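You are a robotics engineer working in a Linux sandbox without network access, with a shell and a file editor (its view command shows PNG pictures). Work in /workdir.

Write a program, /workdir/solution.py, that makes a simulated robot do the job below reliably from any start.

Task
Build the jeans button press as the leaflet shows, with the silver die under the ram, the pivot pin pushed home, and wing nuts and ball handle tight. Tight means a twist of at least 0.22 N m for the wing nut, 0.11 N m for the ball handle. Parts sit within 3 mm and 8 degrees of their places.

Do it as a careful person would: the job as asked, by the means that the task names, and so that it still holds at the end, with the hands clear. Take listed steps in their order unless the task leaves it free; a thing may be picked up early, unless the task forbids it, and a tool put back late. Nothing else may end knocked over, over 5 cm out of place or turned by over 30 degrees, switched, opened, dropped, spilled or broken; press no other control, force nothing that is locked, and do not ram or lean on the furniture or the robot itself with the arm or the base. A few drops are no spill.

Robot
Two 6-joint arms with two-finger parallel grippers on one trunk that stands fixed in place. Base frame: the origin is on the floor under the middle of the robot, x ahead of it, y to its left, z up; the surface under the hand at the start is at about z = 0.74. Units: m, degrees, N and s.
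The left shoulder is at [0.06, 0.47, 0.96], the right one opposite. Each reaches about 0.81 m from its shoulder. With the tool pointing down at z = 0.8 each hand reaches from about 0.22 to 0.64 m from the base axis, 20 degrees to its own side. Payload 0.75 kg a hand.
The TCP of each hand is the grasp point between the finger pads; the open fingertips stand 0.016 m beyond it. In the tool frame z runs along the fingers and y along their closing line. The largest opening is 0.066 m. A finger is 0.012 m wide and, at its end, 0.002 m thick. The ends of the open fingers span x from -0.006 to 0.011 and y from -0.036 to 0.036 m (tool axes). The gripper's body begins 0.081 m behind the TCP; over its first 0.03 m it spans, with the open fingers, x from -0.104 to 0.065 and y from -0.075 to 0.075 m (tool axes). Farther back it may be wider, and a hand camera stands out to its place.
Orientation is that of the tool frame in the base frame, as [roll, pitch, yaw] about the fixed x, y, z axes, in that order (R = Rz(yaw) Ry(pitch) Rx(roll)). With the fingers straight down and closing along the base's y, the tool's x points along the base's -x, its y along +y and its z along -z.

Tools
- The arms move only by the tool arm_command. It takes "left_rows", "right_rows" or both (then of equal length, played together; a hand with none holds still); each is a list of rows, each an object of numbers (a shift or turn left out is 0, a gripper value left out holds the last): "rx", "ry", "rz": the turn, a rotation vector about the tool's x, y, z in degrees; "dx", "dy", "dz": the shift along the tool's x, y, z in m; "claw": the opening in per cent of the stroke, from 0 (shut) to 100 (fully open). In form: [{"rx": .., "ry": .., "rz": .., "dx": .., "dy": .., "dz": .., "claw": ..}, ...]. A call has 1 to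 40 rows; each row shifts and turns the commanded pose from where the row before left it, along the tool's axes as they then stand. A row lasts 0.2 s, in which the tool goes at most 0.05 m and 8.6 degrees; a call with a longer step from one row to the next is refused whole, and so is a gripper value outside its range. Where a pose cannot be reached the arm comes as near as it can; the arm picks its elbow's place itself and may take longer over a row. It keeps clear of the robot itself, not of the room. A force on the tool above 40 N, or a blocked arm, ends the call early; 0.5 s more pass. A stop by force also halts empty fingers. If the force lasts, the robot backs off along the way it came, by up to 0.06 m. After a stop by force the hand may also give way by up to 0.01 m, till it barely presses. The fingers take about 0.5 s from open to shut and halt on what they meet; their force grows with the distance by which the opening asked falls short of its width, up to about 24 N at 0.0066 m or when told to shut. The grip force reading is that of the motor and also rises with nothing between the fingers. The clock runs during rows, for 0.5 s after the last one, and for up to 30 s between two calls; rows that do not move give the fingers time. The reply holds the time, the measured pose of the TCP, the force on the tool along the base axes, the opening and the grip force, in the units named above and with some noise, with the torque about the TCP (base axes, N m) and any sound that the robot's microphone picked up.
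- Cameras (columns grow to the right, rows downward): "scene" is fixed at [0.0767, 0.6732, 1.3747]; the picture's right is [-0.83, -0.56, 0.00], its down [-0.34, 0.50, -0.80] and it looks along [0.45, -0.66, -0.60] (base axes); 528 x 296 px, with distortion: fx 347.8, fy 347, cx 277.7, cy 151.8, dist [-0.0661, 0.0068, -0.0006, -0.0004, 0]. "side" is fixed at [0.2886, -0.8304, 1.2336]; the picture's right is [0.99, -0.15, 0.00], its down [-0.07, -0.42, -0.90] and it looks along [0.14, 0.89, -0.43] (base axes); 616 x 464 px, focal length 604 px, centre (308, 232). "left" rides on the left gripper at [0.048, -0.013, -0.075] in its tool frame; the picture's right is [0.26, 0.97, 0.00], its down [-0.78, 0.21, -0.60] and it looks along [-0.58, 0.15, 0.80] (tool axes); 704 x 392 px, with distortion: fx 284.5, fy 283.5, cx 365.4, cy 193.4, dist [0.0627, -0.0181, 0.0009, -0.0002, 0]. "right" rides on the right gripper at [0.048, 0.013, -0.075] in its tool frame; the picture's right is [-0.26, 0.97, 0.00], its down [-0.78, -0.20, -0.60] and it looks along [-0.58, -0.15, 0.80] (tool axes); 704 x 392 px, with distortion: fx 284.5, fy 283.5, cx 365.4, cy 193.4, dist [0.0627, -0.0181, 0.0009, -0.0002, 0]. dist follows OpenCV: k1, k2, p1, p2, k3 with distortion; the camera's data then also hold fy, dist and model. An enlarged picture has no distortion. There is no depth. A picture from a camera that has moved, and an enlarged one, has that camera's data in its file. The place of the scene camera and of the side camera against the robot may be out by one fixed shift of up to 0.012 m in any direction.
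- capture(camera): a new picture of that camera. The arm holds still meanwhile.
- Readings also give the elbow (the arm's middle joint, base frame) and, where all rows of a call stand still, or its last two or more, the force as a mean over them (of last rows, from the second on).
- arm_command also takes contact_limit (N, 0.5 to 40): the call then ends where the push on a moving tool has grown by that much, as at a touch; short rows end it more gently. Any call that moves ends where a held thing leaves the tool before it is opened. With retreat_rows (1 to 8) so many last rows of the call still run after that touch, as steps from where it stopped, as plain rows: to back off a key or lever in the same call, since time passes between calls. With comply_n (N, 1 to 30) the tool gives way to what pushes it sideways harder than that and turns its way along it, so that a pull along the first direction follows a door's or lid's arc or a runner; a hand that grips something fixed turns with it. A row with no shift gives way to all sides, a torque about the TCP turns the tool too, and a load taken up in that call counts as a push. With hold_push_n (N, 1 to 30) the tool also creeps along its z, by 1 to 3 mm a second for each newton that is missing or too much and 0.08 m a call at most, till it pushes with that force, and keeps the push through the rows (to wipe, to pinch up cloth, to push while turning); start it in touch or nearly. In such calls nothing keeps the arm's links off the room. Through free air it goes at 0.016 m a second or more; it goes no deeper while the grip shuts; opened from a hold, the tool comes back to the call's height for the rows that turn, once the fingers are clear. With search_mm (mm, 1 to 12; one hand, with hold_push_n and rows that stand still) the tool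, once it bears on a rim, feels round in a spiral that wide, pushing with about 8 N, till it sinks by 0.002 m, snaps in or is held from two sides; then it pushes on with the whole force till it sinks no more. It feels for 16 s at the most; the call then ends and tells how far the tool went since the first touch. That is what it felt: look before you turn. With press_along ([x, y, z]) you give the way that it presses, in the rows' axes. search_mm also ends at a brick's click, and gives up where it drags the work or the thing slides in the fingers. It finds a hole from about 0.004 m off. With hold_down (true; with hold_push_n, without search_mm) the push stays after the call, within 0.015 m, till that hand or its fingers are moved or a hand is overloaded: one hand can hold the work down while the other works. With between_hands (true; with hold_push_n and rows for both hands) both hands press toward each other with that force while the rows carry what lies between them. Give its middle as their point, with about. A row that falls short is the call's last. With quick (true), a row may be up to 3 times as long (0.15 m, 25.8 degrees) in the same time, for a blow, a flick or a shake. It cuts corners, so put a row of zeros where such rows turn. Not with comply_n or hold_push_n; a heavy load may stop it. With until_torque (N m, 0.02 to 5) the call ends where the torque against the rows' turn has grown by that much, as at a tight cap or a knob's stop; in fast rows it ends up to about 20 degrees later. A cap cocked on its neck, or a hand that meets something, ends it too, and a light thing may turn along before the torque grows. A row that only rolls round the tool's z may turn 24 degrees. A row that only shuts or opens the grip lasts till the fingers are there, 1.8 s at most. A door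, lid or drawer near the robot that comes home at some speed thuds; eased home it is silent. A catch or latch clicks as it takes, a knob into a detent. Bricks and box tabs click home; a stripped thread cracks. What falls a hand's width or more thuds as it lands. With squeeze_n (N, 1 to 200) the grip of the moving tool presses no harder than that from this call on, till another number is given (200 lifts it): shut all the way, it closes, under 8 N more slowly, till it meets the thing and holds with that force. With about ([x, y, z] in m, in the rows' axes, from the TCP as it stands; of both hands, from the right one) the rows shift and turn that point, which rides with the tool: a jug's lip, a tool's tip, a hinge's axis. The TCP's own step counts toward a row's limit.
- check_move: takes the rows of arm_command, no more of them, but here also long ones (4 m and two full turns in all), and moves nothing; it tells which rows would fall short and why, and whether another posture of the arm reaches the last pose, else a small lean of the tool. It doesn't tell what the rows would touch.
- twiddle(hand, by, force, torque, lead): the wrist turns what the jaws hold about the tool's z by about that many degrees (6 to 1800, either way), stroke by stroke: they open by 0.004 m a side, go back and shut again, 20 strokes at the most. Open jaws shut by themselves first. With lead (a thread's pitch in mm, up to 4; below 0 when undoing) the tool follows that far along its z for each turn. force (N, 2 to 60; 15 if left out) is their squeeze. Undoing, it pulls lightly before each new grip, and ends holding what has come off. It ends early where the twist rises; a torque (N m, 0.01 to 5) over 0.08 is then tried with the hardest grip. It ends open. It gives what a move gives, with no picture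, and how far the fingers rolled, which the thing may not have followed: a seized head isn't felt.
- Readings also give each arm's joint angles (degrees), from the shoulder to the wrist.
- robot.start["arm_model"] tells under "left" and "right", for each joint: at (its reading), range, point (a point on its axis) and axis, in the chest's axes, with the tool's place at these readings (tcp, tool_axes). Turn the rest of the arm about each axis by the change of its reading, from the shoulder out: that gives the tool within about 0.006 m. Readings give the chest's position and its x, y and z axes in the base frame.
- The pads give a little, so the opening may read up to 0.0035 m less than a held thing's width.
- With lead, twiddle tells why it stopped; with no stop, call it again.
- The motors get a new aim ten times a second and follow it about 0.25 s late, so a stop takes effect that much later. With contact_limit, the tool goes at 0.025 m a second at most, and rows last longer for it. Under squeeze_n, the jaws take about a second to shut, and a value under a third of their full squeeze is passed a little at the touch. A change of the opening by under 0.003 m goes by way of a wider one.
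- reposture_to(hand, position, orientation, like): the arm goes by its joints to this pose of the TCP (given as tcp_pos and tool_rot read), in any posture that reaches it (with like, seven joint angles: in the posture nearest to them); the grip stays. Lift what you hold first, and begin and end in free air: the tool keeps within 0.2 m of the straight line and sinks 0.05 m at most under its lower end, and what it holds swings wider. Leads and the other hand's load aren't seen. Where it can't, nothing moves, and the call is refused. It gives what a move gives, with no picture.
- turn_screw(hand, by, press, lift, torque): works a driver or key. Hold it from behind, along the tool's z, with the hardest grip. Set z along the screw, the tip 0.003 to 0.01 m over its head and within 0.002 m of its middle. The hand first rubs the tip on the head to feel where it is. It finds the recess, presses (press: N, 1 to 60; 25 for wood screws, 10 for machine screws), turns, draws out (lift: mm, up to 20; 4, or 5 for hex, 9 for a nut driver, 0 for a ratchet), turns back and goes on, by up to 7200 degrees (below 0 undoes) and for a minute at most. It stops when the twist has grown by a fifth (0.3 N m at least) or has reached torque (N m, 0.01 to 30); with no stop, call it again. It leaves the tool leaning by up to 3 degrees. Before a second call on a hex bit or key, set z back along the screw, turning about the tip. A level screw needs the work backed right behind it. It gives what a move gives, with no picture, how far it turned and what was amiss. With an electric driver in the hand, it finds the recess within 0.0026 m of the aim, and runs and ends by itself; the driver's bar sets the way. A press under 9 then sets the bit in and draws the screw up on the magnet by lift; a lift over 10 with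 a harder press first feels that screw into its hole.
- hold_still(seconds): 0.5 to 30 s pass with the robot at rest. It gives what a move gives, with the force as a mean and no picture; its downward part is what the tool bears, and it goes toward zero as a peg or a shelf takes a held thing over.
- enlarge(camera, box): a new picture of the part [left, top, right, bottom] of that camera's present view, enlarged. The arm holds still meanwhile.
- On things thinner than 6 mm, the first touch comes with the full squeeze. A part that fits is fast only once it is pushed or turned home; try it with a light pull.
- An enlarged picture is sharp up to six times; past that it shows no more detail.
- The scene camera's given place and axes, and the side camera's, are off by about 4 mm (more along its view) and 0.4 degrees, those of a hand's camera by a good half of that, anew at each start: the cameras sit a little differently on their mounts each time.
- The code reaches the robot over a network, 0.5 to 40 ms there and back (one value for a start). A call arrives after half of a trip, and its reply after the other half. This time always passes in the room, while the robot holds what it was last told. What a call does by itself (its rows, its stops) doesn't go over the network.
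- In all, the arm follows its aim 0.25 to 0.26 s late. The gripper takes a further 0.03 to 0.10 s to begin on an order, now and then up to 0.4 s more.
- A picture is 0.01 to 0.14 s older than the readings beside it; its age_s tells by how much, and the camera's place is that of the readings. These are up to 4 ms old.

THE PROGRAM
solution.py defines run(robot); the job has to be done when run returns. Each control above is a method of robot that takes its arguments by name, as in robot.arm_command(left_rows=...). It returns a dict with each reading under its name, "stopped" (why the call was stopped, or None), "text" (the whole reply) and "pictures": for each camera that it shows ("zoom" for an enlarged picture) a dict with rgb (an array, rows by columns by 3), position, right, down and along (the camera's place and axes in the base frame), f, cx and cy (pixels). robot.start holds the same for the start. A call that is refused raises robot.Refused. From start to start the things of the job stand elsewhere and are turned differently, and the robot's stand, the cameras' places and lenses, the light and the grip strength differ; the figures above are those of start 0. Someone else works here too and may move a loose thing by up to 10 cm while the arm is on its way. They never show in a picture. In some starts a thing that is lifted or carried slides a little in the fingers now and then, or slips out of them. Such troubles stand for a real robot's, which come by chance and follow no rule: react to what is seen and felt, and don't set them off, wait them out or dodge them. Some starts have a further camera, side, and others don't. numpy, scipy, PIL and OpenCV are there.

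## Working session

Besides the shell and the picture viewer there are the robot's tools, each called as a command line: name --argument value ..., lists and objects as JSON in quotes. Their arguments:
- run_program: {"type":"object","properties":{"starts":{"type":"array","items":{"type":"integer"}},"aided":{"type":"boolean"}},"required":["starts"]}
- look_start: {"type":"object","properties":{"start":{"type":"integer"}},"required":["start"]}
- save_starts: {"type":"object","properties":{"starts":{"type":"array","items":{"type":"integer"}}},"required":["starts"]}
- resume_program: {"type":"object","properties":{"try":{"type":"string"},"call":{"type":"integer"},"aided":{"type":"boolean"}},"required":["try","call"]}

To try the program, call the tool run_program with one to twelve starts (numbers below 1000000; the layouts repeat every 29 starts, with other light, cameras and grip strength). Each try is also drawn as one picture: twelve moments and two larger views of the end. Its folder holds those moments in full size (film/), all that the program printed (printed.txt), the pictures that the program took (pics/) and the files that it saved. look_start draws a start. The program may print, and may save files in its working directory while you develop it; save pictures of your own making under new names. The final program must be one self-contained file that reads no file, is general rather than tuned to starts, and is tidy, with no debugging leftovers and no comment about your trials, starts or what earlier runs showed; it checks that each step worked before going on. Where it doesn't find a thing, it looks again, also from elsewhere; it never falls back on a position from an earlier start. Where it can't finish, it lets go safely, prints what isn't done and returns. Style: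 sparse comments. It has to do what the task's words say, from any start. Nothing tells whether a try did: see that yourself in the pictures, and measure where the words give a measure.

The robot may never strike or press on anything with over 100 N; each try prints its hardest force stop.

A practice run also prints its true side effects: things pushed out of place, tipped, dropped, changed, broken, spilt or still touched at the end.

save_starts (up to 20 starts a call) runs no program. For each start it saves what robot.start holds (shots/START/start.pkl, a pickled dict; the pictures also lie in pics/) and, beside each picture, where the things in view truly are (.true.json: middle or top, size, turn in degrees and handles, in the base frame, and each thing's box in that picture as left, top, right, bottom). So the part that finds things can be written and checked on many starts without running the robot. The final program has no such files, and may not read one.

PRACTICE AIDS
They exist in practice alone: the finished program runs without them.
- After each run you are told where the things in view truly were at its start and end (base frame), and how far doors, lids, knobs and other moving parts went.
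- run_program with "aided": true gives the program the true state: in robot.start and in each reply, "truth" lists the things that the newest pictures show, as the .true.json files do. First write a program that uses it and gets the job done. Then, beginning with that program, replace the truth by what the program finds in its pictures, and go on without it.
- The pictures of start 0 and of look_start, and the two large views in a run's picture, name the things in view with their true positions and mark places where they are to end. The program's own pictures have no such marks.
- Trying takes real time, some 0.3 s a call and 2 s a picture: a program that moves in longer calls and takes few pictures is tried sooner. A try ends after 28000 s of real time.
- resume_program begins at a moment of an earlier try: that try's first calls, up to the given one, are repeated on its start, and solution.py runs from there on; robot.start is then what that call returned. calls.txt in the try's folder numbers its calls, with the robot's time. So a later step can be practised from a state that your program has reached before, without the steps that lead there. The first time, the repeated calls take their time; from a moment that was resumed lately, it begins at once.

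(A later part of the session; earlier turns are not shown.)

```bash
cd /workdir && sed -n 1,260p src/job.py
```

```text
PARK = (0.24, 0.52, 1.05)
TIGHT = {'wing nut': 0.22, 'ball': 0.11}
LOOSE = ('lever', 'pin', 'ball')


class Seat:
    """Where a part belongs on its target (mm), how deep it goes past the rim, and how far off it still finds its way in."""

    def __init__(self, kind, target, place, depth, capture, short=0.0, lead=(0, 0, 0), R=None):
        self.kind, self.target, self.local = kind, target, at(np.eye(4), *place, R)
        self.depth, self.capture, self.short, self.lead = depth / 1000, capture / 1000, short / 1000, np.divide(lead, 1000)
        self.twist = {'frame': 0.4, 'lever': 1.0}.get(kind, 6) * DEG
        self.slant = {'frame': 1.0, 'ram': 1.2, 'lever': 1.5, 'pin': 1.5}.get(kind, 2.5) * DEG

    @property
    def P(self):
        return self.target.T @ self.local

    @property
    def way(self):
        return -self.P[:3, 2]

    def judge(self, stance, space):
        """What it costs that a threaded part cannot be turned far from this stance."""
        return 0.3 * (10 - len(arc(space, stance.T, stance.q, stance.P, stance.opening, 10))) if self.kind in TIGHT else 0.0

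    def station(self, P):
        spins, out = 1 if SPINS.get(self.kind) == 1 else 24, P[:3, 2]
        return Station(shifted(P, out * self.short), out * (self.depth - self.short + 0.012), spins, 0.003, seat=self.judge)


class Builder:
    def __init__(self, robot):
        self.robot = robot
        self.arms = [Arm(robot, side) for side in ('left', 'right')]
        self.scene = scene = Scene()
        base, frame, lever = scene.base, scene.frame, scene.parts[10]
        self.seats = (
            [Seat('frame', base, (5, 13, 20), 19, 1.3)]
            + [Seat('washer', base, (x, 13, 29.9), 9.1, 1.6, 4.5) for x in (-80, 90)]
            + [Seat('wing nut', base, (x, 13, 31.9), 7.1, 1.4, 5.5) for x in (-80, 90)]
            + [Seat('silver die', frame, (-30, 0, 0.5), 9.4, 1.2), Seat('brass die', base, (-45, -35, 10.6), 9.4, 1.2),
               Seat('black die', base, (15, -35, 10.6), 9.4, 1.2), Seat('spring', frame, (-30.2, 0, 109), 6, 1.8),
               Seat('ram', frame, (-30.2, 0, 62), 73, 1.8), Seat('lever', frame, (-40.2, 0, 148.2), 21.8, 0.9, lead=(68, 0, 0)),
               Seat('pin', frame, (28, 17.6, 158.2), 31, 1.4, 7, R=rot([math.pi / 2, 0, 0])), Seat('ball', lever, (-72, 0, 7.7), 8.3, 1.4, 6.7)])

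    def space(self, arm, *but):
        return Space(self.scene, arm, self.scene.points(*but))

    def go(self, arm, q):
        part, G = arm.held or (None, None)
        space = self.space(arm, part)
        if not arm.in_step:
            arm.resync()
        path = arm.heavy and space.carry(arm.q, q, arm.hold, G) or space.route(arm.q, q, arm.width, part and (part.shape, G))
        if path is None:
            stash(noway=(arm.side, arm.q, q, arm.width, part and (part.kind, G)), errors=arm.errors, parts=[(p.kind, p.T) for p in self.scene.things(part)])
            raise Setback('no free way')
        note('go', arm.side, len(path), np.degrees(q))
        arm.parked = False
        arm.drive(path, pace=0.025 if part else 0.04, corners=len(path) < 12)
        if np.abs(arm.q - q).max() > 4 * DEG:
            note('  MISS', (arm.tool[:3, 3] - arm.fk(q)[:3, 3]) * 1e3, np.degrees(arm.q - q))

    def parking(self, arm):
        return arm.ik(pose(tool_axes(0.3 * arm.sign, 0), np.multiply(PARK, (1, arm.sign, 1))))

    def use(self, arm):
        for other in self.arms:
            if other is not arm and not other.parked:
                self.go(other, self.parking(other))
                other.parked = True

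    def blockers(self, part, eye, T):
        found, ray = [], apply(T, part.shape.middle) - eye
        for other in self.scene.things(part):
            share = np.clip((other.centre - eye) @ ray / (ray @ ray), 0, 1)
            if np.linalg.norm(other.centre - eye - share * ray) < other.shape.radius + part.shape.radius:
                found.append((other.shape, other.T, -0.0002))
        return found

    def refit(self, part, views, prior, reach=0.004, **options):
        views = [view for view in views if view]
        T, share, count = fit_shape(views, part.shape, part.T, prior, reach, self.blockers(part, views[0].T[:3, 3], part.T), **options)
        pivot = options.get('pivot', part.shape.middle)
        note('  fit', part.kind, (apply(T, pivot) - apply(part.T, pivot)) * 1e3, np.degrees(rotvec(T[:3, :3] @ part.T[:3, :3].T)), share, count)
        stash(kind=part.kind, T0=part.T, T=T, views=[(v.T, v.n) for v in views])
        return T, share, count

    def widest(self, arm, poses, least, *but):
        """The widest useful opening that is free at these poses."""
        space = self.space(arm, *but)
        need = min([0.004] + [space.gap(T, least) - 0.0003 for T in poses])
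        for opening in np.minimum(least + np.array([0.014, 0.009, 0.004]), STROKE):
            if min(space.gap(T, opening) for T in poses) > need:
                return opening
        return least

    def pick(self, part, stance):
        hold, arm = stance.hold, stance.hold.arm
        self.use(arm)
        self.go(arm, stance.q_entry)
        opening = self.widest(arm, [between(stance.T, stance.entry, k / 2) for k in range(3)], stance.opening, part)
        arm.jaws(opening)
        offset = inv(part.T) @ stance.P
        view = arm.zoom(apply(part.T, part.shape.corners))
        part.T, share, count = self.refit(part, [view], leeway((3, 3, 0.4), (0.3, 0.3, 8)))
        if share < 0.45:
            raise Setback('the %s is not where it was' % part.kind)
        if part.kind not in SPINS:
            part.T = matched(part.T, stance.P @ inv(offset))
        P = part.T @ offset
        T = P @ inv(hold.G)
        self.reach(arm, T, hold.entry)
        arm.jaws(0)
        note('  width', arm.width * 1e3, 'of', hold.width * 1e3, 'off', apply(inv(T), arm.tool[:3, 3]) * 1e3)
        if not hold.width - 0.005 < arm.width < hold.width + 0.003:
            raise Setback('missed the ' + part.kind)
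        lying = part.T if part.kind == 'lever' else matched(part.T, P)
        slip = apply(inv(arm.tool) @ lying, hold.centre) - apply(hold.G, hold.centre)
        arm.held, arm.hold = (part, shifted(hold.G, slip * (1, 0, 1))), hold
        if arm.heavy:
            arm.drive([arm.turned_to(arm.q[:3] - (0, 0, k * 0.02), arm.tool[:3, :3], arm.q) for k in range(1, 6)], free=False)
        else:
            arm.slide(shifted(arm.tool, stance.rise), pace=0.008)
        self.gauge(arm)

    def reach(self, arm, T, entry):
        """Brings the open fingers round a part."""
        for back, pace in ((entry - 0.014, 0.012), (0.014, 0.008), (0.002, 0.005)):
            arm.slide(shifted(T, -T[:3, 2] * back), pace=pace)
            note('   reach', apply(inv(shifted(T, -T[:3, 2] * back)), arm.tool[:3, 3]) * 1e3)
            if back > 0.01 and not arm.settle(shifted(T, -T[:3, 2] * back), 0.0035):
                raise Setback('something is in the way')
        arm.settle(T)

    def gauge(self, arm):
        """Measures how the part sits in the fingers."""
        (part, G), centre = arm.held, arm.hold.centre
        view = arm.zoom(apply(arm.tool @ G, part.shape.corners), 0.008)
        axes, blockers = view.tool[:3, :3], self.blockers(part, view.T[:3, 3], view.tool @ G)
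        prior = leeway((1, 0.3, 0.7), (1, 1.5, 1), axes)
        if len(edge_points(view, part.shape, view.tool @ G, blockers, 260)[0]) < 0.7 * len(edge_points(view, part.shape, view.tool @ G, (), 260)[0]):
            note('  gauge: hidden')
            return

        def tried(pivot, x, z, spin=0):
            start = shifted(turned(view.tool @ G @ pose(rot_z(spin * DEG)), apply(view.tool @ G, centre), axes[:, 1] * pivot * DEG), axes @ (x, 0, z) / 1000)
            T, share, _ = fit_shape([view], part.shape, start, prior, 0.003, blockers, pivot=centre)
            return share - 0.008 * abs(pivot) ** 0.8 - 0.01 * math.hypot(x, z), share, T

        fits = [tried(pivot, 0, 0, spin) for pivot in (0, -8, 8) for spin in range(0, 60, 6 if part.kind == 'pin' else 60)]
        if max(fit[1] for fit in fits) < 0.6:
            fits += [tried(*start) for start in itertools.product(range(-36, 37, 9), (-5, 0, 5), (-5, 0, 5, 10))]
        _, share, part.T = max(fits, key=lambda fit: fit[0])
        T0 = view.tool @ G
        note('  gauge', part.kind, (apply(part.T, centre) - apply(T0, centre)) @ axes * 1e3, np.degrees(rotvec(part.T[:3, :3] @ T0[:3, :3].T)) @ axes, share, len(fits))
        stash(kind=part.kind, T0=T0, T=part.T, views=[(view.T, view.n)])
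        if share < 0.35:
            raise Setback('the %s cannot be made out in the fingers' % part.kind)
        arm.held = part, inv(view.tool) @ part.T

    def aim(self, arm, target, point):
        """Measures where the press and the target on it lie as this arm sees them."""
        views = [view for view in (arm.look(), arm.zoom([point], 0.03)) if view]
        base, held = self.scene.base, [(arm.held[0].shape, views[0].tool @ arm.held[1], 0.0005)] if arm.held else []
        built = [base] + [part for part in self.scene.parts if part.built]
        shape = joined([(part.shape, inv(base.T) @ part.T) for part in built if part.kind not in LOOSE and part.kind != 'wing nut'])
        pivot, held = apply(inv(base.T), point), held + [(part.shape, part.T, 0.001) for part in built if part.kind in LOOSE and part is not target]
        T = fit_shape(views[:1], shape, base.T, leeway((3, 3, 0.7), (0.2, 0.2, 2)), 0.007, held, 500, pivot)[0]
        T, share, count = fit_shape(views, shape, T, leeway((1, 1, 0.7), (0.2, 0.2, 1)), 0.0015, held, 500, pivot)
        change = T @ inv(base.T)
        note('  aim', (apply(change, point) - point) * 1e3, np.degrees(rotvec(change[:3, :3])), share, count)
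        for part in built:
            part.T = change @ part.T
        others = held + [(part.shape, part.T, -0.0002) for part in built if part is not target and part.kind not in LOOSE]
        pivot = apply(inv(target.T), point)
        if target.kind == 'lever':
            T, share, count = self.fit_lever(views, others, pivot)
        else:
            T, share, count = fit_shape(views, target.shape, target.T, leeway(0.4, (0.15, 0.15, 0.4)), 0.001, others, 500, pivot)
        note('  aim', target.kind, (apply(T, pivot) - point) * 1e3, np.degrees(rotvec(T[:3, :3] @ target.T[:3, :3].T)), share, count)
        stash(kind=target.kind, T0=target.T, T=T, views=[(v.T, v.n) for v in views])
        target.T = T

    def fit_lever(self, views, blockers, pivot):
        """The lever's pose in the fork, where it has some play."""
        P, fits = self.seats[10].P, []
        prior, hole = leeway(3, (1, 1.5, 1.5), P[:3, :3]), apply(P, self.seats[10].lead + (0, 0, 0.01))
        for yaw, pitch, along in itertools.product((0, -1.7, 1.7), (0, -1.5, 1.5), (0, -3, 3)):
            start = turned(at(P, along, 0, 0), hole, P[:3, :3] @ np.radians([0, pitch, yaw]))
            fits.append(fit_shape(views, SHAPES['lever'], start, prior, 0.003, blockers, 400, pivot, P))
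        return max(fits, key=lambda fit: fit[1])

    def hover(self, arm, T, way):
        """Brings the tool to a little before T, so that it comes on from there."""
        gap = (T[:3, 3] - arm.tool[:3, 3]) @ way
        if arm.heavy:
            if gap < 0.008:
                arm.drive([arm.turned_to(arm.q[:3] - (0, 0, (0.013 - gap) / Chain.FORE), arm.tool[:3, :3], arm.q)])
            return
        if gap < 0.011:
            arm.slide(shifted(arm.tool, way * (gap - 0.016)), pace=0.006)
        arm.slide(shifted(T, -way * 0.009), pace=0.004)

    def probe(self, arm, seat, P):
        """Feeds the held part toward P, its pose at the rim; returns whether it went in, and where it met the rim."""
        way, G = seat.way, arm.held[1]
        T, point = P @ inv(G), apply(G, seat.lead)
        self.hover(arm, T, way)
        side = np.linalg.svd([way])[2][1:]
        stalls, fixes, met, trace = 0, 0, None, []
        for _ in range(45):
            shift, turn = arm.miss(T, point)
            swing = arm.levers(point)[:3, 1]
            line = unit(swing) if unit(swing) @ way > 0.8 else way
            gap = shift @ way
            aside = shift - line * gap / (line @ way)
            trace.append('%.1f/%.1f' % (np.linalg.norm(aside) * 1e3, gap * 1e3))
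            if stalls < 3 and (gap > -0.001 or met is None):
                met = way * gap - shift
            if gap < -0.0025 or stalls > 8:
                break
            askew = abs(turn @ way) > seat.twist or np.linalg.norm(turn - way * (turn @ way)) > seat.slant
            care = weights(0.3, 0.5 * seat.slant / DEG, line, 2.5, 0.6 * seat.twist / DEG)
            if gap > 0.0015 and fixes < 14 and (askew or np.linalg.norm(aside) > 0.0006 + 0.1 * max(gap - 0.004, 0)):
                arm.nudge(aside + line * min(gap - 0.004, 0), turn, point, care)
                fixes += 1
                trace[-1] += 'T'
                continue
            push = np.eye(6)[1] * 0.0018 / np.linalg.norm(swing)
            if stalls > 2:
                sway = 0.002 * np.array([math.cos(2.4 * stalls), math.sin(2.4 * stalls)]) @ side + shift - way * gap
                J = arm.levers(point)[:3] * (1, line is way, line is way, 1, 1, 0)
                change = J.T @ np.linalg.solve(J @ J.T + 1e-3 * np.eye(3), sway + way * 0.0018 * (line is way))
                arm.step(change + push * (line is not way), False)
                trace[-1] += 'W'
            elif line is way:
                arm.nudge(aside * (gap > 0) + way * 0.0018, turn * (gap > 0), point, care, gap > 0.003)
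            else:
                arm.step(push, gap > 0.003, 0.7)
            gain = gap - arm.miss(T, point)[0] @ way
            stalls = stalls + 1 if stalls > 2 or (gap < 0.0025 and gain < 0.0004) else 0
        note('  probe', ' '.join(trace), 'met', met * 1e3, 'turn', np.degrees(turn))
        return gap < -0.0025 or (seat.kind in TIGHT and gap < -0.0004 and np.linalg.norm(shift - way * gap) < 0.001), met

    def feed(self, arm, seat):
        """Feeds the held part in past the rim, trying nearby places till it goes in; returns its pose when home."""
        way = seat.way
        side = np.linalg.svd([way])[2][1:]
        spots = np.stack(np.meshgrid(*[np.arange(-12, 13) * 0.0003] * 2), -1).reshape(-1, 2)
        chance = (1 + np.sum(spots ** 2, 1) / 0.001 ** 2) ** -2.5

        def caught(at):
            return np.exp(-(np.linalg.norm(spots - at, axis=-1) / seat.capture) ** 4)

        for attempt in range(8):
            self.gauge(arm)
```

```bash
cd /workdir && sed -n 260,481p src/job.py; cat src/devlog.py exp/aided.py exp/e26.py mk.sh sec.py
```

```text
            self.gauge(arm)
            self.aim(arm, seat.target, apply(seat.P, seat.lead) - way * seat.depth)
            P = seat.P if SPINS.get(seat.kind) == 1 else matched(seat.P, arm.tool @ arm.held[1])
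            offset = spots[np.argmax(caught(spots[:, None]) @ chance)] @ side
            inside, met = self.probe(arm, seat, shifted(P, offset - way * seat.depth))
            if inside:
                return shifted(P, (offset + met) / 2)
            chance *= 1 - 0.8 * caught(side @ (offset + met))
            self.hover(arm, shifted(P, -way * (seat.depth + 0.004)) @ inv(arm.held[1]), way)
        raise Setback('the %s does not go in' % seat.kind)

    def press(self, arm, P, way, lead=(0, 0, 0), beyond=0.0015):
        """Moves the held part on toward P till it is there or stuck; returns how far it is short."""
        T, point, stalls, trace = P @ inv(arm.held[1]), apply(arm.held[1], lead), 0, []
        for _ in range(45):
            shift, turn = arm.miss(T, point)
            gap = shift @ way
            trace.append('%.1f/%.1f' % (np.linalg.norm(shift - way * gap) * 1e3, gap * 1e3))
            if gap < 0.0005 - beyond or stalls > 2 - (gap < 0.0015):
                break
            arm.nudge(0.5 * (shift - way * gap) + way * np.clip(0.6 * gap, 0.0018, 0.005), 0.5 * turn, point, weights(0.5, 1, way, 0.7, 2), False, 0.75)
            stalls = stalls + 1 if gap - arm.miss(T, point)[0] @ way < 0.0004 else 0
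        note('  press', ' '.join(trace), 'turn', np.degrees(turn))
        return gap

    def release(self, arm, opening):
        part, G = arm.held
        T = arm.tool
        part.T, arm.held = T @ G, None
        arm.jaws(opening)
        note('  let go', (arm.tool[:3, 3] - T[:3, 3]) * 1e3)
        arm.slide(shifted(T, -T[:3, 2] * arm.hold.entry), pace=0.012)

    def put_down(self, part, stance):
        hold, arm = stance.hold, stance.hold.arm
        self.go(arm, stance.q_over)
        self.gauge(arm)
        G = arm.held[1]
        P = stance.P if part.kind in SPINS else matched(stance.P, arm.tool @ G)
        self.hover(arm, P @ inv(G), -UP)
        self.press(arm, P, -UP, hold.centre, 0.001)
        self.release(arm, stance.opening)
        part.T = P
        part.T = self.refit(part, [arm.zoom(apply(P, part.shape.corners))], leeway((3, 3, 0.4), (0.3, 0.3, 8)))[0]

    def fetch(self, part, seat):
        """Brings the part to just before its seat; returns the stance there."""
        for _ in range(5):
            pick, put, last = plan_transfer(self.scene, self.arms, part, seat.station(seat.P))
            self.pick(part, pick)
            if last:
                self.go(put.hold.arm, put.q_over)
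                return put
            self.put_down(part, put)
        raise Setback('no way to bring the %s to its place' % part.kind)

    def stage(self):
        """Moves parts out from where the press will stand in the way of the hands."""
        goals = {self.scene.base: self.scene.base.T}
        for part, seat in zip(self.scene.parts, self.seats):
            P = goals[seat.target] @ seat.local
            if len(goals) > 1 and part.T is not None:
                coming = np.vstack([apply(T, other.shape.skin) for other, T in goals.items()][1:])
                move = plan_transfer(self.scene, self.arms, part, seat.station(P), coming)
                if move:
                    note('=== staging', part.kind)
                    self.pick(part, move[0])
                    self.put_down(part, move[1])
            goals[part] = P

    def insert(self, part, seat):
        put = self.fetch(part, seat)
        arm = put.hold.arm
        P = self.feed(arm, seat)
        if part.kind in TIGHT:
            self.start_thread(arm, P, put.opening)
        else:
            self.press(arm, shifted(P, -seat.way * seat.short), seat.way, seat.lead, 0 if seat.short else 0.0015)
        held = arm.tool @ arm.held[1]
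        self.release(arm, put.opening)
        part.T = seat.P if SPINS.get(part.kind) == 1 else matched(seat.P, held)
        if part.kind in TIGHT or part.kind == 'pin':
            part.T = shifted(part.T, -seat.way * seat.short)
        view = arm.zoom(apply(part.T, part.shape.corners), 0.01)
        part.T, share, count = self.refit(part, [view], leeway(1, (1, 1, 3)), 0.003)
        part.built = True
        tell(part.kind)

    def start_thread(self, arm, P, opening):
        """Turns the held part on its stud as far as the arm can, with a light push."""
        part, G = arm.held
        now = arm.tool @ G
        S = matched(shifted(P, UP * (now[2, 3] - P[2, 3] - 0.001)), now)
        path = arc(self.space(arm, part), S @ inv(G), arm.q, S, opening, 24)
        note('  start thread', len(path) * 6)
        if path:
            arm.drive(path, pace=0.014, free=False)

    def enter(self, part, seat, orbit, spin):
        """Brings the open fingers round a part that is on its stud."""
        arm = orbit.hold.arm
        self.use(arm)
        T = orbit.pose(self.axis(part, seat), spin)
        self.go(arm, arm.solve(shifted(T, -T[:3, 2] * 0.035), orbit.joints(self.axis(part, seat), spin))[0])
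        arm.jaws(SPREAD)
        self.aim(arm, self.scene.base, part.centre)
        self.watch(arm, part, seat, 0.008 if part.kind == 'ball' else 0.005)
        self.reach(arm, orbit.pose(self.axis(part, seat), spin), 0.035)

    def leave(self, arm):
        arm.slide(shifted(arm.tool, -arm.tool[:3, 2] * 0.035), pace=0.012)

    def axis(self, part, seat):
        return pose(seat.P[:3, :3], part.T[:3, 3])

    def wings(self, part, seat):
        M = inv(seat.P) @ part.T
        return math.atan2(M[1, 0], M[0, 0]) if part.kind in SPINS else None

    def watch(self, arm, part, seat, reach=0.005):
        """Measures a part on its stud."""
        start = part.T
        view = arm.zoom(apply(start, part.shape.corners), 0.012)
        blockers, prior = self.blockers(part, view.T[:3, 3], start), leeway((2, 2, 0.7), (0.4, 0.4, 12))
        fits = [fit_shape([view], part.shape, start, prior, reach, blockers)]
        if fits[0][1] < 0.62 and part.kind in SPINS:
            fits += [fit_shape([view], part.shape, start @ pose(rot_z(spin * DEG)), prior, reach, blockers) for spin in range(15, 180, 15)]
        T, share, count = max(fits, key=lambda fit: fit[1])
        note('  watch', (T[:3, 3] - start[:3, 3]) * 1e3, 'off', (T[:3, 3] - seat.P[:3, 3]) * 1e3, 'spin', math.degrees(rotvec(T[:3, :3] @ start[:3, :3].T)[2]), share, count, len(fits))
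        stash(kind=part.kind, T0=start, T=T, views=[(view.T, view.n)])
        if share < 0.3:
            raise Setback('the %s is not on its stud' % part.kind)
        part.T = matched(pose(seat.P[:3, :3], T[:3, 3]), T)

    def screw(self, part, seat):
        """Runs a part down its stud stroke by stroke, and tightens it."""
        choices = orbits([self.space(arm, part) for arm in self.arms], part.kind, seat.P)
        orbit, firm, idle = None, False, {arm: [0.08] for arm in self.arms}
        for count in range(80):
            before, (orbit, start) = orbit, best_stroke(choices, orbit, self.wings(part, seat), firm)
            arm = orbit.hold.arm
            if orbit is not before:
                if before:
                    self.leave(before.hold.arm)
                note('orbit', arm.side, orbit.hold.pitch / DEG, orbit.hold.flip, (orbit.high - orbit.low) / DEG, orbit.price)
                self.enter(part, seat, orbit, start)
                spin, start = start, max(orbit.stroke(self.wings(part, seat), firm)[0], orbit.low)
            last = self.axis(part, seat)
            arm.drive(orbit.way(last, spin, start), pace=0.03)
            self.watch(arm, part, seat)
            S = self.axis(part, seat)
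            arm.settle(orbit.pose(S, start), 0.0013, tries=4)
            arm.jaws(0, 200 if firm or part.kind == 'ball' else 8)
            width = arm.width
            if not orbit.hold.width - 0.004 < width < 0.036:
                raise Setback('missed the ' + part.kind)
            friction = np.median(idle[arm][-7:])
            goal = friction + 1.7 * TIGHT[part.kind]
            if firm:
                spin, twist = self.tighten(orbit, S, start, goal)
            else:
                spin, twist = self.run_down(orbit, S, start, (last - S)[:3, 3] * (1, 1, 0))
            note('  stroke', count, 'firm' if firm else '', 'from', (orbit.high - start) / DEG, 'by', (start - spin) / DEG, 'width', width * 1e3, arm.width * 1e3, 'twist %.2f' % twist,
                 '(%.2f)' % arm.torque[2], 'friction %.2f' % friction, 'miss', arm.miss(orbit.pose(S, spin), (0.003, 0, 0.012))[0] * 1e3, 'skew', (last - S)[:3, 3] * 1e3)
            arm.jaws(SPREAD)
            part.T = expected = part.T @ pose(rot_z(spin - start))
            self.watch(arm, part, seat)
            tell(part.kind)
            if firm and twist >= goal:
                return self.leave(arm)
            behind = (rotvec(part.T[:3, :3] @ expected[:3, :3].T)[2] + 1.2) % math.pi - 1.2 if part.kind in SPINS else 0
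            firm = twist > friction + 0.11 or behind > 40 * DEG
            if not firm:
                idle[arm].append(twist)
        raise Setback('the %s does not get tight' % part.kind)

    def run_down(self, orbit, S, start, skew):
        """One quick stroke, at whose end the arm sees the axis shifted by skew; returns the spin and the twist at its end."""
        arm = orbit.hold.arm
        try:
            arm.drive(orbit.way(S, start, orbit.low, skew), pace=0.02, free=False, until_torque=0.15)
        except Halted:
            arm.resync()
            M = inv(S) @ arm.tool @ orbit.hold.G
            return start + wrap(math.atan2(M[1, 0], M[0, 0]) - start + 1.5) - 1.5, 1.0
        return orbit.low, arm.twist

    def tighten(self, orbit, S, spin, goal):
        """One slow stroke that ends at the twist asked for, or where the fingers begin to slip off."""
        arm, twists, width = orbit.hold.arm, [0.0], 0.0
        while spin > orbit.low and len(twists) < (30 if max(twists[-3:]) > 0.16 else 12):
            before, spin = orbit.joints(S, spin), spin - 3 * DEG
            q = orbit.joints(S, spin)
            low, high = arm.band(q)
            arm._order(q + np.where(q > before, high, low))
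            twists.append(arm.twist)
            width = max(width, arm.width)
            if min(twists[-2:]) >= goal or arm.width < width - 0.0007:
                break
        note('  twists', ' '.join('%.2f' % t for t in twists[1:]))
        return spin, min(twists[-2:])

    def push_home(self, pin, seat):
        """Squeezes the pin's head toward the far cheek of the fork, which puts no load on the press."""
        frame = self.scene.frame
        short = np.clip((seat.P[:3, 3] - pin.T[:3, 3]) @ seat.way, 0, 0.012)
        arm, local, q = plan_pinch([self.space(arm, pin) for arm in self.arms], frame.T, short)
        self.use(arm)
        self.go(arm, q)
        arm.jaws(STROKE)
        self.aim(arm, frame, apply(frame.T, local[:3, 3]))
        self.reach(arm, frame.T @ local, 0.04)
        for opening in (0.054, 0.048, 0.042):
            arm.jaws(opening)
        width = arm.width
        arm.jaws(0.056)
        self.leave(arm)
        note('  pinch', width * 1e3)
        pin.T = matched(seat.P, pin.T)
        tell('pin', 'lever')
        if not 0.0445 < width < 0.0478:
            raise Setback('the pin is not home')


import pickle as _pk, time as _tm, traceback as _tb
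_LOG = []


def note(*a):
    _LOG.append(f'[{ROBOT.n}] ' + ' '.join(np.array2string(x, precision=1, suppress_small=True, max_line_width=200) if isinstance(x, np.ndarray) else f'{x:.3g}' if isinstance(x, float) else str(x) for x in a))


_STASH = []


def stash(**k):
    _STASH.append(dict(k, n=ROBOT.n))


_seen0 = Arm._seen
def _seen1(self, picture):
    v = _seen0(self, picture); v.n = ROBOT.n
    return v
Arm._seen = _seen1

NAMES = {'press base': 'base', 'press frame': 'frame', 'button die': 'silver die', 'rivet die': 'brass die', 'eyelet die': 'black die', 'return spring': 'spring', 'press ram': 'ram', 'press lever': 'lever', 'pivot pin': 'pin', 'ball handle': 'ball', 'washer': 'washer', 'wing nut': 'wing nut'}


def tell(*kinds):
    """true places relative to the base, in the frame's axes (mm)"""
    b = ROBOT.known.get('press base')
    if not b: return
    for t in ROBOT.truth or []:
        if NAMES.get(t['name']) in kinds and np.abs(np.subtract(t['centre'], b['centre'])[:2] / (.06, .13)).max() < 1:
            d = (np.array(t['centre']) - b['centre']) * 1e3
            d = rot_z(-np.radians(b['yaw'])) @ d - (5, 13, 1)
            note('   TRUE', NAMES[t['name']], d, 'yaw', t['yaw'] - b['yaw'], 'tilt', t.get('tilt'), '| base', np.array(b['centre']) * 1e3, b['yaw'])


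def checkpoint(b, name):
    S = dict(n=ROBOT.n, arms=[{k: v for k, v in a.__dict__.items() if k not in ('robot', 'chain', 'held', 'hold')} for a in b.arms],
             held=[a.held and (b.scene.parts.index(a.held[0]), a.held[1], (a.hold.kind, a.hold.grip, a.hold.pitch, a.hold.flip)) for a in b.arms],
             parts=[{k: v for k, v in p.__dict__.items() if k != 'shape'} for p in [b.scene.board, b.scene.holders, b.scene.base] + b.scene.parts],
             start=ROBOT.start0, known=ROBOT.known)
    _pk.dump(S, open(f'state_{name}.pkl', 'wb')); note('checkpoint', name)


def restore(robot, path):
    S = _pk.load(open(path, 'rb')); now = robot.start
    robot.start = robot.start0 = S['start']; robot.known = S['known']; robot.n = S['n']
    b = Builder(robot)
    for a, d, h in zip(b.arms, S['arms'], S['held']):
        a.__dict__.update(d); a.held = h and (b.scene.parts[h[0]], h[1]); a.hold = h and Hold(a, *h[2])
    for p, d in zip([b.scene.board, b.scene.holders, b.scene.base] + b.scene.parts, S['parts']): p.__dict__.update(d)
    return b


class Logged:
    def __init__(self, robot):
        self._r = robot; self.start = self.start0 = robot.start; self.Refused = robot.Refused; self.log = []; self.n = 0
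        self.log.append((0, 'start', {}, self._slim(robot.start))); self.truth = robot.start.get('truth'); self.clock = 0
        self.known = {t['name']: t for t in self.truth or []}; self.all = list(self.truth or []); self.last = None
    def _slim(self, r):
        o = {k: v for k, v in r.items() if k != 'pictures'}
        o['pictures'] = {k: {a: b for a, b in p.items() if a != 'rgb'} for k, p in r.get('pictures', {}).items()}
        return o
    def __getattr__(self, name):
        f = getattr(self._r, name)
        def call(**kw):
            r = f(**kw)
            self.n += 1
            self.log.append((self.n, name, kw, self._slim(r)))
            if 'truth' in r and r.get('pictures'):
                self.truth = r['truth']; self.known.update({t['name']: t for t in self.truth}); self.all += self.truth
            self.clock = r.get('clock', self.clock)
            if 'left_force' in r: self.last = r
            extra = [l for l in r['text'].split('\n') if l and not l.startswith(('clock', 'left_', 'right_', 'chest', 'left j', 'right j', 'truth'))] if 'clock' in r else []
            if extra or r.get('stopped'): note('   >>', name, r.get('stopped'), ' | '.join(extra)[:400])
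            return r
        return call
    def save(self):
        _pk.dump(self.log, open('log.pkl', 'wb')); _pk.dump(_STASH, open('stash.pkl', 'wb')); open('notes.txt', 'w').write('\n'.join(_LOG) + '\n')


def run(robot):
    global ROBOT
    ROBOT = Logged(robot)
    try: main(ROBOT)
    except Exception: note(_tb.format_exc()); print(_tb.format_exc()[-600:])
    finally:
        note('cpu', _tm.process_time(), 'clock', ROBOT.clock); ROBOT.save()


def survey_pose(arm, x, y, spin):
    point = np.array([x, y, BOARD_Z])
    for slant, yaw, distance in itertools.product((12, 20, 28, 36, 44), (0, 15, 30), (0.31, 0.35, 0.39)):
        T = arm.facing(point, distance, -yaw * DEG * arm.sign, slant * DEG, spin * DEG * arm.sign)
        q = arm.ik(T, reach=0.58)
        if q is not None and T[2, 3] > 0.97:
            return q


def setup(robot):
    b = Builder(robot); sc = b.scene
    for arm in b.arms:
        arm.resync()
        arm.drive([b.parking(arm)]); arm.parked = True
    c = np.array(robot.known['press base']['centre'])
    cw = np.array([round((c[0] + .013) / .02) * .02 - .013, round(c[1] / .02) * .02, BOARD_Z]); off = (cw - c) * (1, 1, 0)
    seen_views = []
    for arm in b.arms:
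        views = []
        for x, y, spin in [(-.14, .22, 0), (.1, .2, 0), (.0, .0, 0), (-.14, 0, 0), (-.08, .05, 100), (-.03, .15, -110)]:
            q = survey_pose(arm, c[0] + x, c[1] + y * arm.sign, spin)
            if q is None: continue
            arm.drive([q], pace=0.045, rest=True)
            views += [arm.look(), arm.enlarged([176, 0, 528, 196])]
        arm.drive([b.parking(arm)], pace=0.045)
        for v in views: arm.sight(v)
        arm.gauge_lens(views); arm.calibrate()
        views = [arm.locate(v) for v in views[1::2]]
        best = max((fit_shape(views, SHAPES['base'], pose(rot_z(-np.pi / 2), cw + [i * .02, j * .02, 0]), leeway([5, 5, 3], [.1, .1, 3]), 0.003, count=150)[1], i, j) for i in (-1, 0, 1) for j in (-1, 0, 1))
        arm.errors[12:14] -= np.array(best[1:]) * .02
        seen_views += [arm.locate(v) for v in views]
        note(arm.side, len(arm.sightings), best, np.degrees(arm.errors[:6]), arm.errors[9:] * 1e3)
    sc.base.T = pose(rot_z(-np.pi / 2), cw); sc.board.T = sc.holders.T = pose(None, cw + (.003, 0, 0))
    seen = []
    for t in robot.all[::-1]:
        k = NAMES.get(t['name'])
        if not k or k == 'base' or any(u['name'] == t['name'] and np.linalg.norm(np.subtract(u['centre'], t['centre'])) < .01 for u in seen): continue
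        seen.append(t)
        p = [p for p in sc.parts if p.kind == k and p.T is None][0]
        way = min(RESTS[k], key=lambda w: abs(max(np.abs(w)) - t['tilt'])) if k != 'pin' else (90, 0)
        p.T = sc.rest(k, way, np.radians(t['yaw']), t['centre'] + off)
        if k == 'washer': p.T[2, 3] += .008
        if k == 'frame' and t['tilt']: p.T = fit_shape(seen_views, p.shape, shifted(p.T, (0, 0, t['centre'][2] - p.centre[2])), leeway((2, 2, 2), (4, 4, 2)), .008, count=400)[0]
    for a in (1, 3):
        if all(p.T is not None for p in sc.parts[a:a + 2]): sc.parts[a:a + 2] = sorted(sc.parts[a:a + 2], key=lambda p: -p.T[1, 3])
    note('missing', [p.kind for p in sc.parts if p.T is None])
    return b


def mount(b, k):
    part, seat = b.scene.parts[k], b.seats[k]
    if part.T is None: return
    note('=====', part.kind, ROBOT.clock)
    b.insert(part, seat)
    if part.kind in TIGHT:
        checkpoint(b, f'{k}in'); b.screw(part, seat)
    if part.kind == 'pin':
        checkpoint(b, f'{k}in'); b.push_home(part, seat)
    checkpoint(b, str(k))


def main(robot):
    b = setup(robot); sc = b.scene
    checkpoint(b, 'survey')
    lost = [p for p in sc.parts[1:3] if p.T is None]
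    for p in lost:
        o = sc.parts[1].T; p.T = shifted(o, (0, -0.05 if o[1, 3] > sc.board.T[1, 3] + .07 else 0.05, 0))
    for k in [-1] + list(range(13)):
        try:
            mount(b, k) if k >= 0 else b.stage()
        except Exception:
            note('FAILED', k, _tb.format_exc()[-500:]); print('FAILED', k, _tb.format_exc().splitlines()[-1][:80])
            if k in (0, 9, 10): return
            for a in b.arms:
                if a.parked: continue
                a.resync()
                if a.held:
                    a.slide(shifted(a.tool, UP * 0.04), pace=0.01); p = a.held[0]
                    b.go(a, b.parking(a)); a.jaws(0.06); a.held = None; p.T = None
                else:
                    a.jaws(a.width + 0.01); a.slide(shifted(a.tool, -a.tool[:3, 2] * 0.03), pace=0.01)
    for a in b.arms: b.go(a, b.parking(a))
#!/bin/sh
# mk.sh files... : dev build
cd /workdir; cat src/kin.py src/cam.py src/shapes.py src/fit.py src/arm.py src/scene.py src/plan.py $(ls src/find.py 2>/dev/null) src/job.py src/devlog.py "$@" > solution.py && python -c "compile(open('solution.py').read(),'s','exec')"
"""sec.py run k [maxlines] [regex to drop]: the notes of step k"""
import sys,re
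L=open(f'runs/{sys.argv[1]}/notes.txt').read().split('\n')
idx=[i for i,l in enumerate(L) if '=====' in l]+[len(L)]
want=sys.argv[2]; n=int(sys.argv[3]) if len(sys.argv)>3 else 200
drop=sys.argv[4] if len(sys.argv)>4 else 'reach|checkpoint'
name,_,which=want.partition('#')
hits=[j for j,i in enumerate(idx[:-1]) if name in L[i]]
j=hits[int(which or 0)]
out=[l for l in L[idx[j]:idx[j+1]] if l.startswith('[') and not re.search(drop,l)]
out=out[:n] if n>0 else out[n:]
for l in out: print(re.sub(r'\s+',' ',l).replace('[ ','[').replace(' ]',']')[:int(sys.argv[5]) if len(sys.argv)>5 else 260])
```

```bash
cd /workdir && for s in 0 1 2 3 4 6 10 12; do echo "--- $s"; grep -E "=====|FAILED|cpu" runs/034_start$s/notes.txt | grep '^\[' | sed -E 's/FAILED ([0-9-]+).*/FAILED \1/' | awk '{printf "%s ", $0} END {print ""}' | sed 's/===== //g' | cut -c1-900; done
```

```text
--- 0
[67] frame 110 [133] washer 182 [166] washer 231 [201] wing nut 275 [506] wing nut 833 [715] FAILED 4 [719] silver die 1.01e+03 [756] brass die 1.06e+03 [788] black die 1.1e+03 [836] spring 1.16e+03 [878] ram 1.21e+03 [925] lever 1.26e+03 [962] pin 1.3e+03 [1046] FAILED 11 [1049] ball 1.38e+03 [1240] cpu 78.9 clock 1.77e+03 
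--- 1
[67] frame 102 [118] washer 160 [154] washer 213 [184] wing nut 256 [820] FAILED 3 [823] wing nut 1.23e+03 [827] FAILED 4 [830] silver die 1.25e+03 [869] brass die 1.3e+03 [908] black die 1.34e+03 [950] spring 1.4e+03 [986] ram 1.44e+03 [1033] lever 1.48e+03 [1072] pin 1.53e+03 [1248] ball 1.68e+03 [1477] cpu 79.5 clock 2.09e+03 
--- 2
[44] frame 65.1 [101] washer 138 [135] washer 184 [164] wing nut 223 [282] FAILED 3 [285] wing nut 444 [320] FAILED 4 [324] silver die 492 [367] brass die 541 [405] black die 582 [438] spring 620 [491] ram 685 [544] lever 750 [586] pin 803 [656] ball 878 [696] FAILED 12 [701] cpu 51.3 clock 940 
--- 3
[44] frame 65.1 [165] washer 187 [176] FAILED 1 [179] washer 211 [190] FAILED 2 [193] wing nut 231 [418] wing nut 708 [638] FAILED 4 [642] silver die 904 [683] brass die 952 [755] black die 1.02e+03 [787] spring 1.07e+03 [823] ram 1.11e+03 [887] lever 1.17e+03 [923] pin 1.22e+03 [1008] FAILED 11 [1011] ball 1.3e+03 [1041] FAILED 12 [1046] cpu 68.5 clock 1.35e+03 
--- 4
[66] frame 110 [110] washer 168 [144] washer 218 [176] wing nut 261 [235] FAILED 3 [238] wing nut 353 [403] FAILED 4 [406] silver die 631 [440] brass die 678 [476] black die 714 [509] spring 768 [513] FAILED 8 [516] ram 786 [519] FAILED 9 [519] cpu 58 clock 800 
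--- 6
[44] frame 64.8 [115] washer 168 [145] washer 214 [160] FAILED 2 [164] wing nut 253 [435] wing nut 793 [596] FAILED 4 [600] silver die 939 [604] FAILED 5 [607] brass die 950 [648] black die 991 [692] spring 1.05e+03 [727] ram 1.09e+03 [786] lever 1.15e+03 [849] pin 1.24e+03 [929] FAILED 11 [932] ball 1.32e+03 [992] FAILED 12 [997] cpu 80.2 clock 1.41e+03 
--- 10
[44] frame 65.3 [150] washer 238 [191] washer 292 [233] wing nut 340 [478] FAILED 3 [481] wing nut 759 [1369] FAILED 4 [1372] silver die 1.94e+03 [1407] brass die 1.98e+03 [1440] black die 2.02e+03 [1480] spring 2.07e+03 [1579] FAILED 8 [1583] ram 2.18e+03 [1599] FAILED 9 [1599] cpu 115 clock 2.21e+03 
--- 12
[44] frame 66.1 [221] washer 251 [252] washer 295 [317] wing nut 363 [532] FAILED 3 [535] wing nut 807 [581] FAILED 4 [584] silver die 871 [619] brass die 920 [650] black die 954 [685] spring 994 [721] ram 1.04e+03 [768] lever 1.08e+03 [771] FAILED 10 [771] cpu 60.5 clock 1.09e+03 
```

```bash
cd /workdir && for s in 0 3 6 1; do echo "--- $s"; python sec.py 034_start$s pin 60 'reach|checkpoint|go ' 330; done
```

```text
--- 0
[962] ===== pin 1.3e+03
[962] plan pin right ((0, 0, 41), (0, 1, 0)) 90 1 0.91 True
[965] fit pin [0.1 0.6 -0.1] [0.1 -0.1 0.1] 0.818 236
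[974] width 17 of 17 off [-0.4 0.1 0.8]
[976] gauge pin [0.1 -0.2 0.] [29.9 -0.3 0.2] 0.834 30
[978] gauge pin [0. 0. -0.] [-0.1 0. -0.1] 0.838 30
[980] aim [-0.8 -0.3 -0.9] [0.1 -0.1 0.1] 0.746 308
[980] aim frame [-0. -0. 0.] [0. -0. 0.1] 0.699 276
[1015] probe 1.2/10.0T 0.8/5.7T 0.5/5.5T 0.1/6.1T 0.5/5.6T 0.1/5.6 0.4/5.2T 0.2/5.8T 0.6/6.6T 0.2/6.1 1.1/4.3T 0.3/4.3T 0.1/4.5T 0.2/4.6T 0.2/4.5T 0.8/3.4T 0.3/3.4 0.2/3.6 0.7/4.9 0.4/3.7 1.1/2.5 0.3/2.5 0.3/2.3 0.8/2.3 0.6/1.9 0.4/1.6 0.2/1.6 0.5/0.8 0.4/1.7 0.1/1.7 0.3/1.4W 1.6/-0.5W 2.3/-1.1W 1.8/-2.0W 0.9/-2.8 met [0. -0.1 -
[1028] press 1.1/21.2 1.3/18.0 1.3/14.4 2.0/10.6 2.4/7.7 2.0/4.9 1.8/3.8 2.0/3.4 1.8/3.7 1.8/4.1 2.0/2.6 2.0/2.6 1.9/2.7 1.7/3.4 turn [-1.6 6.3 10.9]
[1031] fit pin [0.7 0.2 0.7] [0.1 0.4 -3.9] 0.189 180
[1031] TRUE pin [24.7 -28.5 155.] yaw -3 tilt 100 | base [474. -19. 765.] -89
[1035] aim [1. 1. 1.] [-0.1 0.1 -0.1] 0.863 495
[1035] aim frame [0. 0. -0.] [0. -0. -0.1] 0.847 425
[1046] pinch 43.5
[1046] TRUE lever [-39.8 1.6 158.] yaw -2 tilt 0 | base [474. -19. 765.] -89
[1046] TRUE pin [24.7 -28.5 155.] yaw -3 tilt 100 | base [474. -19. 765.] -89
[1046] FAILED 11 Traceback (most recent call last):
--- 3
[923] ===== pin 1.22e+03
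[923] plan pin right ((0, 0, 41), (0, 1, 0)) 90 1 1.23 True
[927] fit pin [0.4 0.4 -0.1] [0.1 -0.1 0.2] 0.739 237
[932] width 17 of 17 off [1. -0.7 1.9]
[934] gauge pin [-0.1 -0. 0.3] [31.5 -0.4 1.3] 0.749 30
[936] gauge pin [0.1 0.1 0.1] [-0.5 0.4 -1.2] 0.788 30
[938] aim [-2.5 -0.7 -1.7] [0. -0.3 -0.1] 0.677 290
[938] aim frame [-0.2 -0.1 0.1] [-0. -0. -0.1] 0.659 291
[974] probe 0.8/10.6 1.0/11.0 2.1/8.5T 1.0/6.2T 1.0/6.1T 0.2/6.0 2.4/6.6T 0.2/6.6 0.1/5.4 0.1/5.2 0.1/5.2 0.3/4.9 0.2/4.5 0.2/3.9 0.7/2.3T 0.3/4.5 0.3/4.5 1.0/3.4T 1.0/3.0T 2.3/2.9T 1.2/3.6T 0.8/3.6T 1.7/3.4T 0.7/2.1T 0.5/2.1T 0.7/2.9T 0.3/1.8 0.1/1.6 0.1/1.6 0.1/1.6W 1.7/0.7W 4.4/-0.5W 2.5/-2.2W 1.6/-2.3W 1.7/-3.7 met [0. 0.1 -
[986] press 1.5/20.3 0.3/15.2 1.3/12.7 0.7/7.8 0.6/4.7 0.8/5.0 0.8/3.9 1.1/3.8 0.7/2.2 0.8/1.9 0.8/1.9 0.8/0.7 0.8/-0.5 turn [-1.2 2.5 11.5]
[989] fit pin [1.4 -1.5 0.3] [-0. -0. 3.] 0.222 181
[989] TRUE pin [27.2 -25.2 155.] yaw 15 tilt 100 | base [478. 128. 765.] -95
[994] aim [2.8 0.5 0.9] [0.1 0.4 -0.] 0.71 390
[994] aim frame [-0. -0.1 -0.] [0. 0. -0.1] 0.678 427
[1007] >> arm_command None heard: thud
[1008] pinch 43
[1008] TRUE lever [-38.2 -0.8 158.] yaw 1 tilt 0 | base [478. 128. 765.] -95
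[1008] TRUE pin [27.2 -25.2 155.] yaw 15 tilt 100 | base [478. 128. 765.] -95
[1008] FAILED 11 Traceback (most recent call last):
--- 6
[849] ===== pin 1.24e+03
[849] plan pin right ((0, 0, 41), (0, 1, 0)) 90 1 1.04 True
[853] fit pin [-0.7 0.5 -0.2] [0.1 -0.1 0.3] 0.709 237
[860] width 17.1 of 17 off [-0.9 -1.2 -0.]
[862] gauge pin [-0.1 0. 0.6] [29.4 -0.3 -0.4] 0.71 30
[864] gauge pin [0. 0. -0.1] [-0.3 -0.2 -0.] 0.756 30
[866] aim [-1.3 -1.8 -1.4] [0.1 -0.4 0.3] 0.67 325
[866] aim frame [-0.1 -0.1 0.] [-0. -0. 0.2] 0.625 347
[905] probe 0.7/10.8 0.2/7.7 0.3/6.4 0.2/6.5 0.2/6.4 0.2/6.3 0.3/7.4 0.2/7.4 1.8/7.7T 0.0/7.4 1.6/7.0T 1.0/7.0T 0.9/6.9 0.7/6.9 1.8/7.1T 0.7/5.6 0.1/5.7 0.2/5.8 0.1/5.4 0.0/5.4 0.2/5.1 0.1/5.1T 0.2/5.0T 0.2/4.6T 0.2/4.5T 0.3/4.4T 0.7/2.5T 0.6/3.9 0.7/2.9T 1.0/2.9T 1.3/3.8T 0.2/0.9 0.7/0.9 0.8/0.9 0.1/1.1W 2.5/-0.9W 1.1/-1.4W 1.6
[911] press 2.1/20.9 1.5/16.5 1.4/12.8 0.7/9.5 0.4/5.4 0.5/2.0 0.4/0.0 turn [-0.8 1.5 6.9]
[914] fit pin [0.3 0.3 -0.1] [-0.5 0.1 -3.4] 0.293 180
[914] TRUE pin [28.2 -18.8 157.] yaw -3 tilt 94 | base [516. 26. 765.] -92
[918] aim [1.6 0.7 0.4] [-0.2 0.3 -0.1] 0.714 471
[918] aim frame [0. 0.2 -0.3] [0. 0. -0.1] 0.685 498
[929] pinch 42.9
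[929] TRUE lever [-37.5 -0.1 158.] yaw 0 tilt 0 | base [516. 26. 765.] -92
[929] TRUE pin [28.2 -18.8 157.] yaw -3 tilt 94 | base [516. 26. 765.] -92
[929] FAILED 11 Traceback (most recent call last):
--- 1
[1072] ===== pin 1.53e+03
[1072] plan pin right ((0, 0, 41), (0, 1, 0)) 90 1 0.908 True
[1075] fit pin [-1.5 1. -0.1] [0.1 -0.1 0.4] 0.792 237
[1087] width 17 of 17 off [-1.3 0.2 1.6]
[1089] gauge pin [0.3 -0.1 0.5] [30.2 0.3 0.] 0.803 30
[1091] gauge pin [0. 0. -0.1] [0.1 -0.1 -0.2] 0.831 30
[1093] aim [-0.9 -1.2 -0.9] [0.1 -0.1 0.2] 0.726 260
[1093] aim frame [-0.1 -0. 0.] [0. -0. 0.2] 0.704 226
[1139] probe 1.0/8.8 0.4/10.2 0.9/11.6 0.4/10.3 0.4/9.4 0.5/10.4 0.3/10.4 0.7/10.6 0.3/10.7 0.4/10.2 0.6/7.8 1.0/7.4T 0.9/7.6 1.4/8.1T 0.2/8.5 0.1/8.4 0.1/8.3 0.1/8.1 0.0/8.0 0.1/7.8 0.0/7.7 0.1/7.6 0.1/7.6 0.2/7.5T 0.0/6.7T 0.9/6.7 0.2/6.8 1.1/4.9T 0.4/4.9 1.1/5.2T 0.2/5.2 2.7/3.0T 0.8/2.9T 1.2/3.7T 0.4/3.5 0.8/2.4T 0.8/1.5 0.4
[1142] gauge pin [0. -0. 0.] [0. 0.1 -0.3] 0.842 30
[1144] aim [-0.3 0.2 -0.1] [0. -0. -0.] 0.74 248
[1144] aim frame [-0.1 -0.1 0.] [0. -0. 0.1] 0.723 203
[1190] probe 0.8/7.8 0.9/8.0 1.5/8.6T 0.3/8.5 1.5/8.8T 0.6/9.6 0.4/10.5 0.3/9.9 0.4/9.2 0.3/8.2 0.8/8.5 0.2/8.1 0.4/8.0 0.8/8.0 0.6/6.9 1.0/7.1T 0.4/7.0 0.2/7.0 0.1/6.9 0.1/6.8 0.1/6.7 0.1/6.6 0.5/6.1 0.2/6.1 0.2/6.0 0.1/5.9 0.2/5.8 0.9/5.9T 0.9/4.8T 0.2/4.8 0.3/3.0 1.4/2.0T 0.9/3.5T 1.0/3.2T 0.5/3.0T 0.1/1.8T 0.7/2.1T 0.7/2.5T 
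[1193] gauge pin [-0. -0. 0.1] [0.1 0.2 -0.1] 0.835 30
[1195] aim [0. -0.1 -0.2] [-0. -0. -0.] 0.726 245
[1195] aim frame [-0. -0. 0.1] [-0. -0. -0.] 0.697 220
[1221] probe 0.7/8.8 0.7/6.2 0.6/4.5T 0.2/4.1T 0.6/4.1T 0.3/5.3T 0.1/4.4T 0.2/4.3T 0.9/5.0T 0.2/4.1T 1.2/4.3T 1.2/5.9T 0.4/5.6 0.2/5.6 0.1/4.3T 1.0/4.6T 0.4/4.1 0.8/4.2T 1.0/2.4T 0.1/1.3 0.1/1.6 0.1/1.7 0.3/1.7W 2.4/-0.0W 1.1/-1.7W 1.2/-4.1 met [-0. 0.1 -0.] turn [-0.6 1. 3.]
[1227] press 1.1/19.9 0.7/15.0 0.8/11.1 1.3/7.1 1.9/3.0 2.2/1.0 0.7/-2.0 turn [-0.2 1.4 4.4]
[1230] fit pin [-1.8 0.7 0.2] [0.7 -1.1 0.4] 0.24 186
[1230] TRUE pin [27.9 -16.2 157.] yaw -1 tilt 93 | base [524. -70. 765.] -88
[1234] aim [1.6 1.7 1.3] [-0.2 0.1 -0.1] 0.777 501
[1234] aim frame [0. -0. -0.] [0. 0.1 -0.1] 0.817 474
[1248] pinch 46.4
[1248] TRUE lever [-38.5 1.2 158.] yaw -1 tilt 0 | base [524. -70. 765.] -88
[1248] TRUE pin [27.9 -16.2 157.] yaw -1 tilt 93 | base [524. -70. 765.] -88
```

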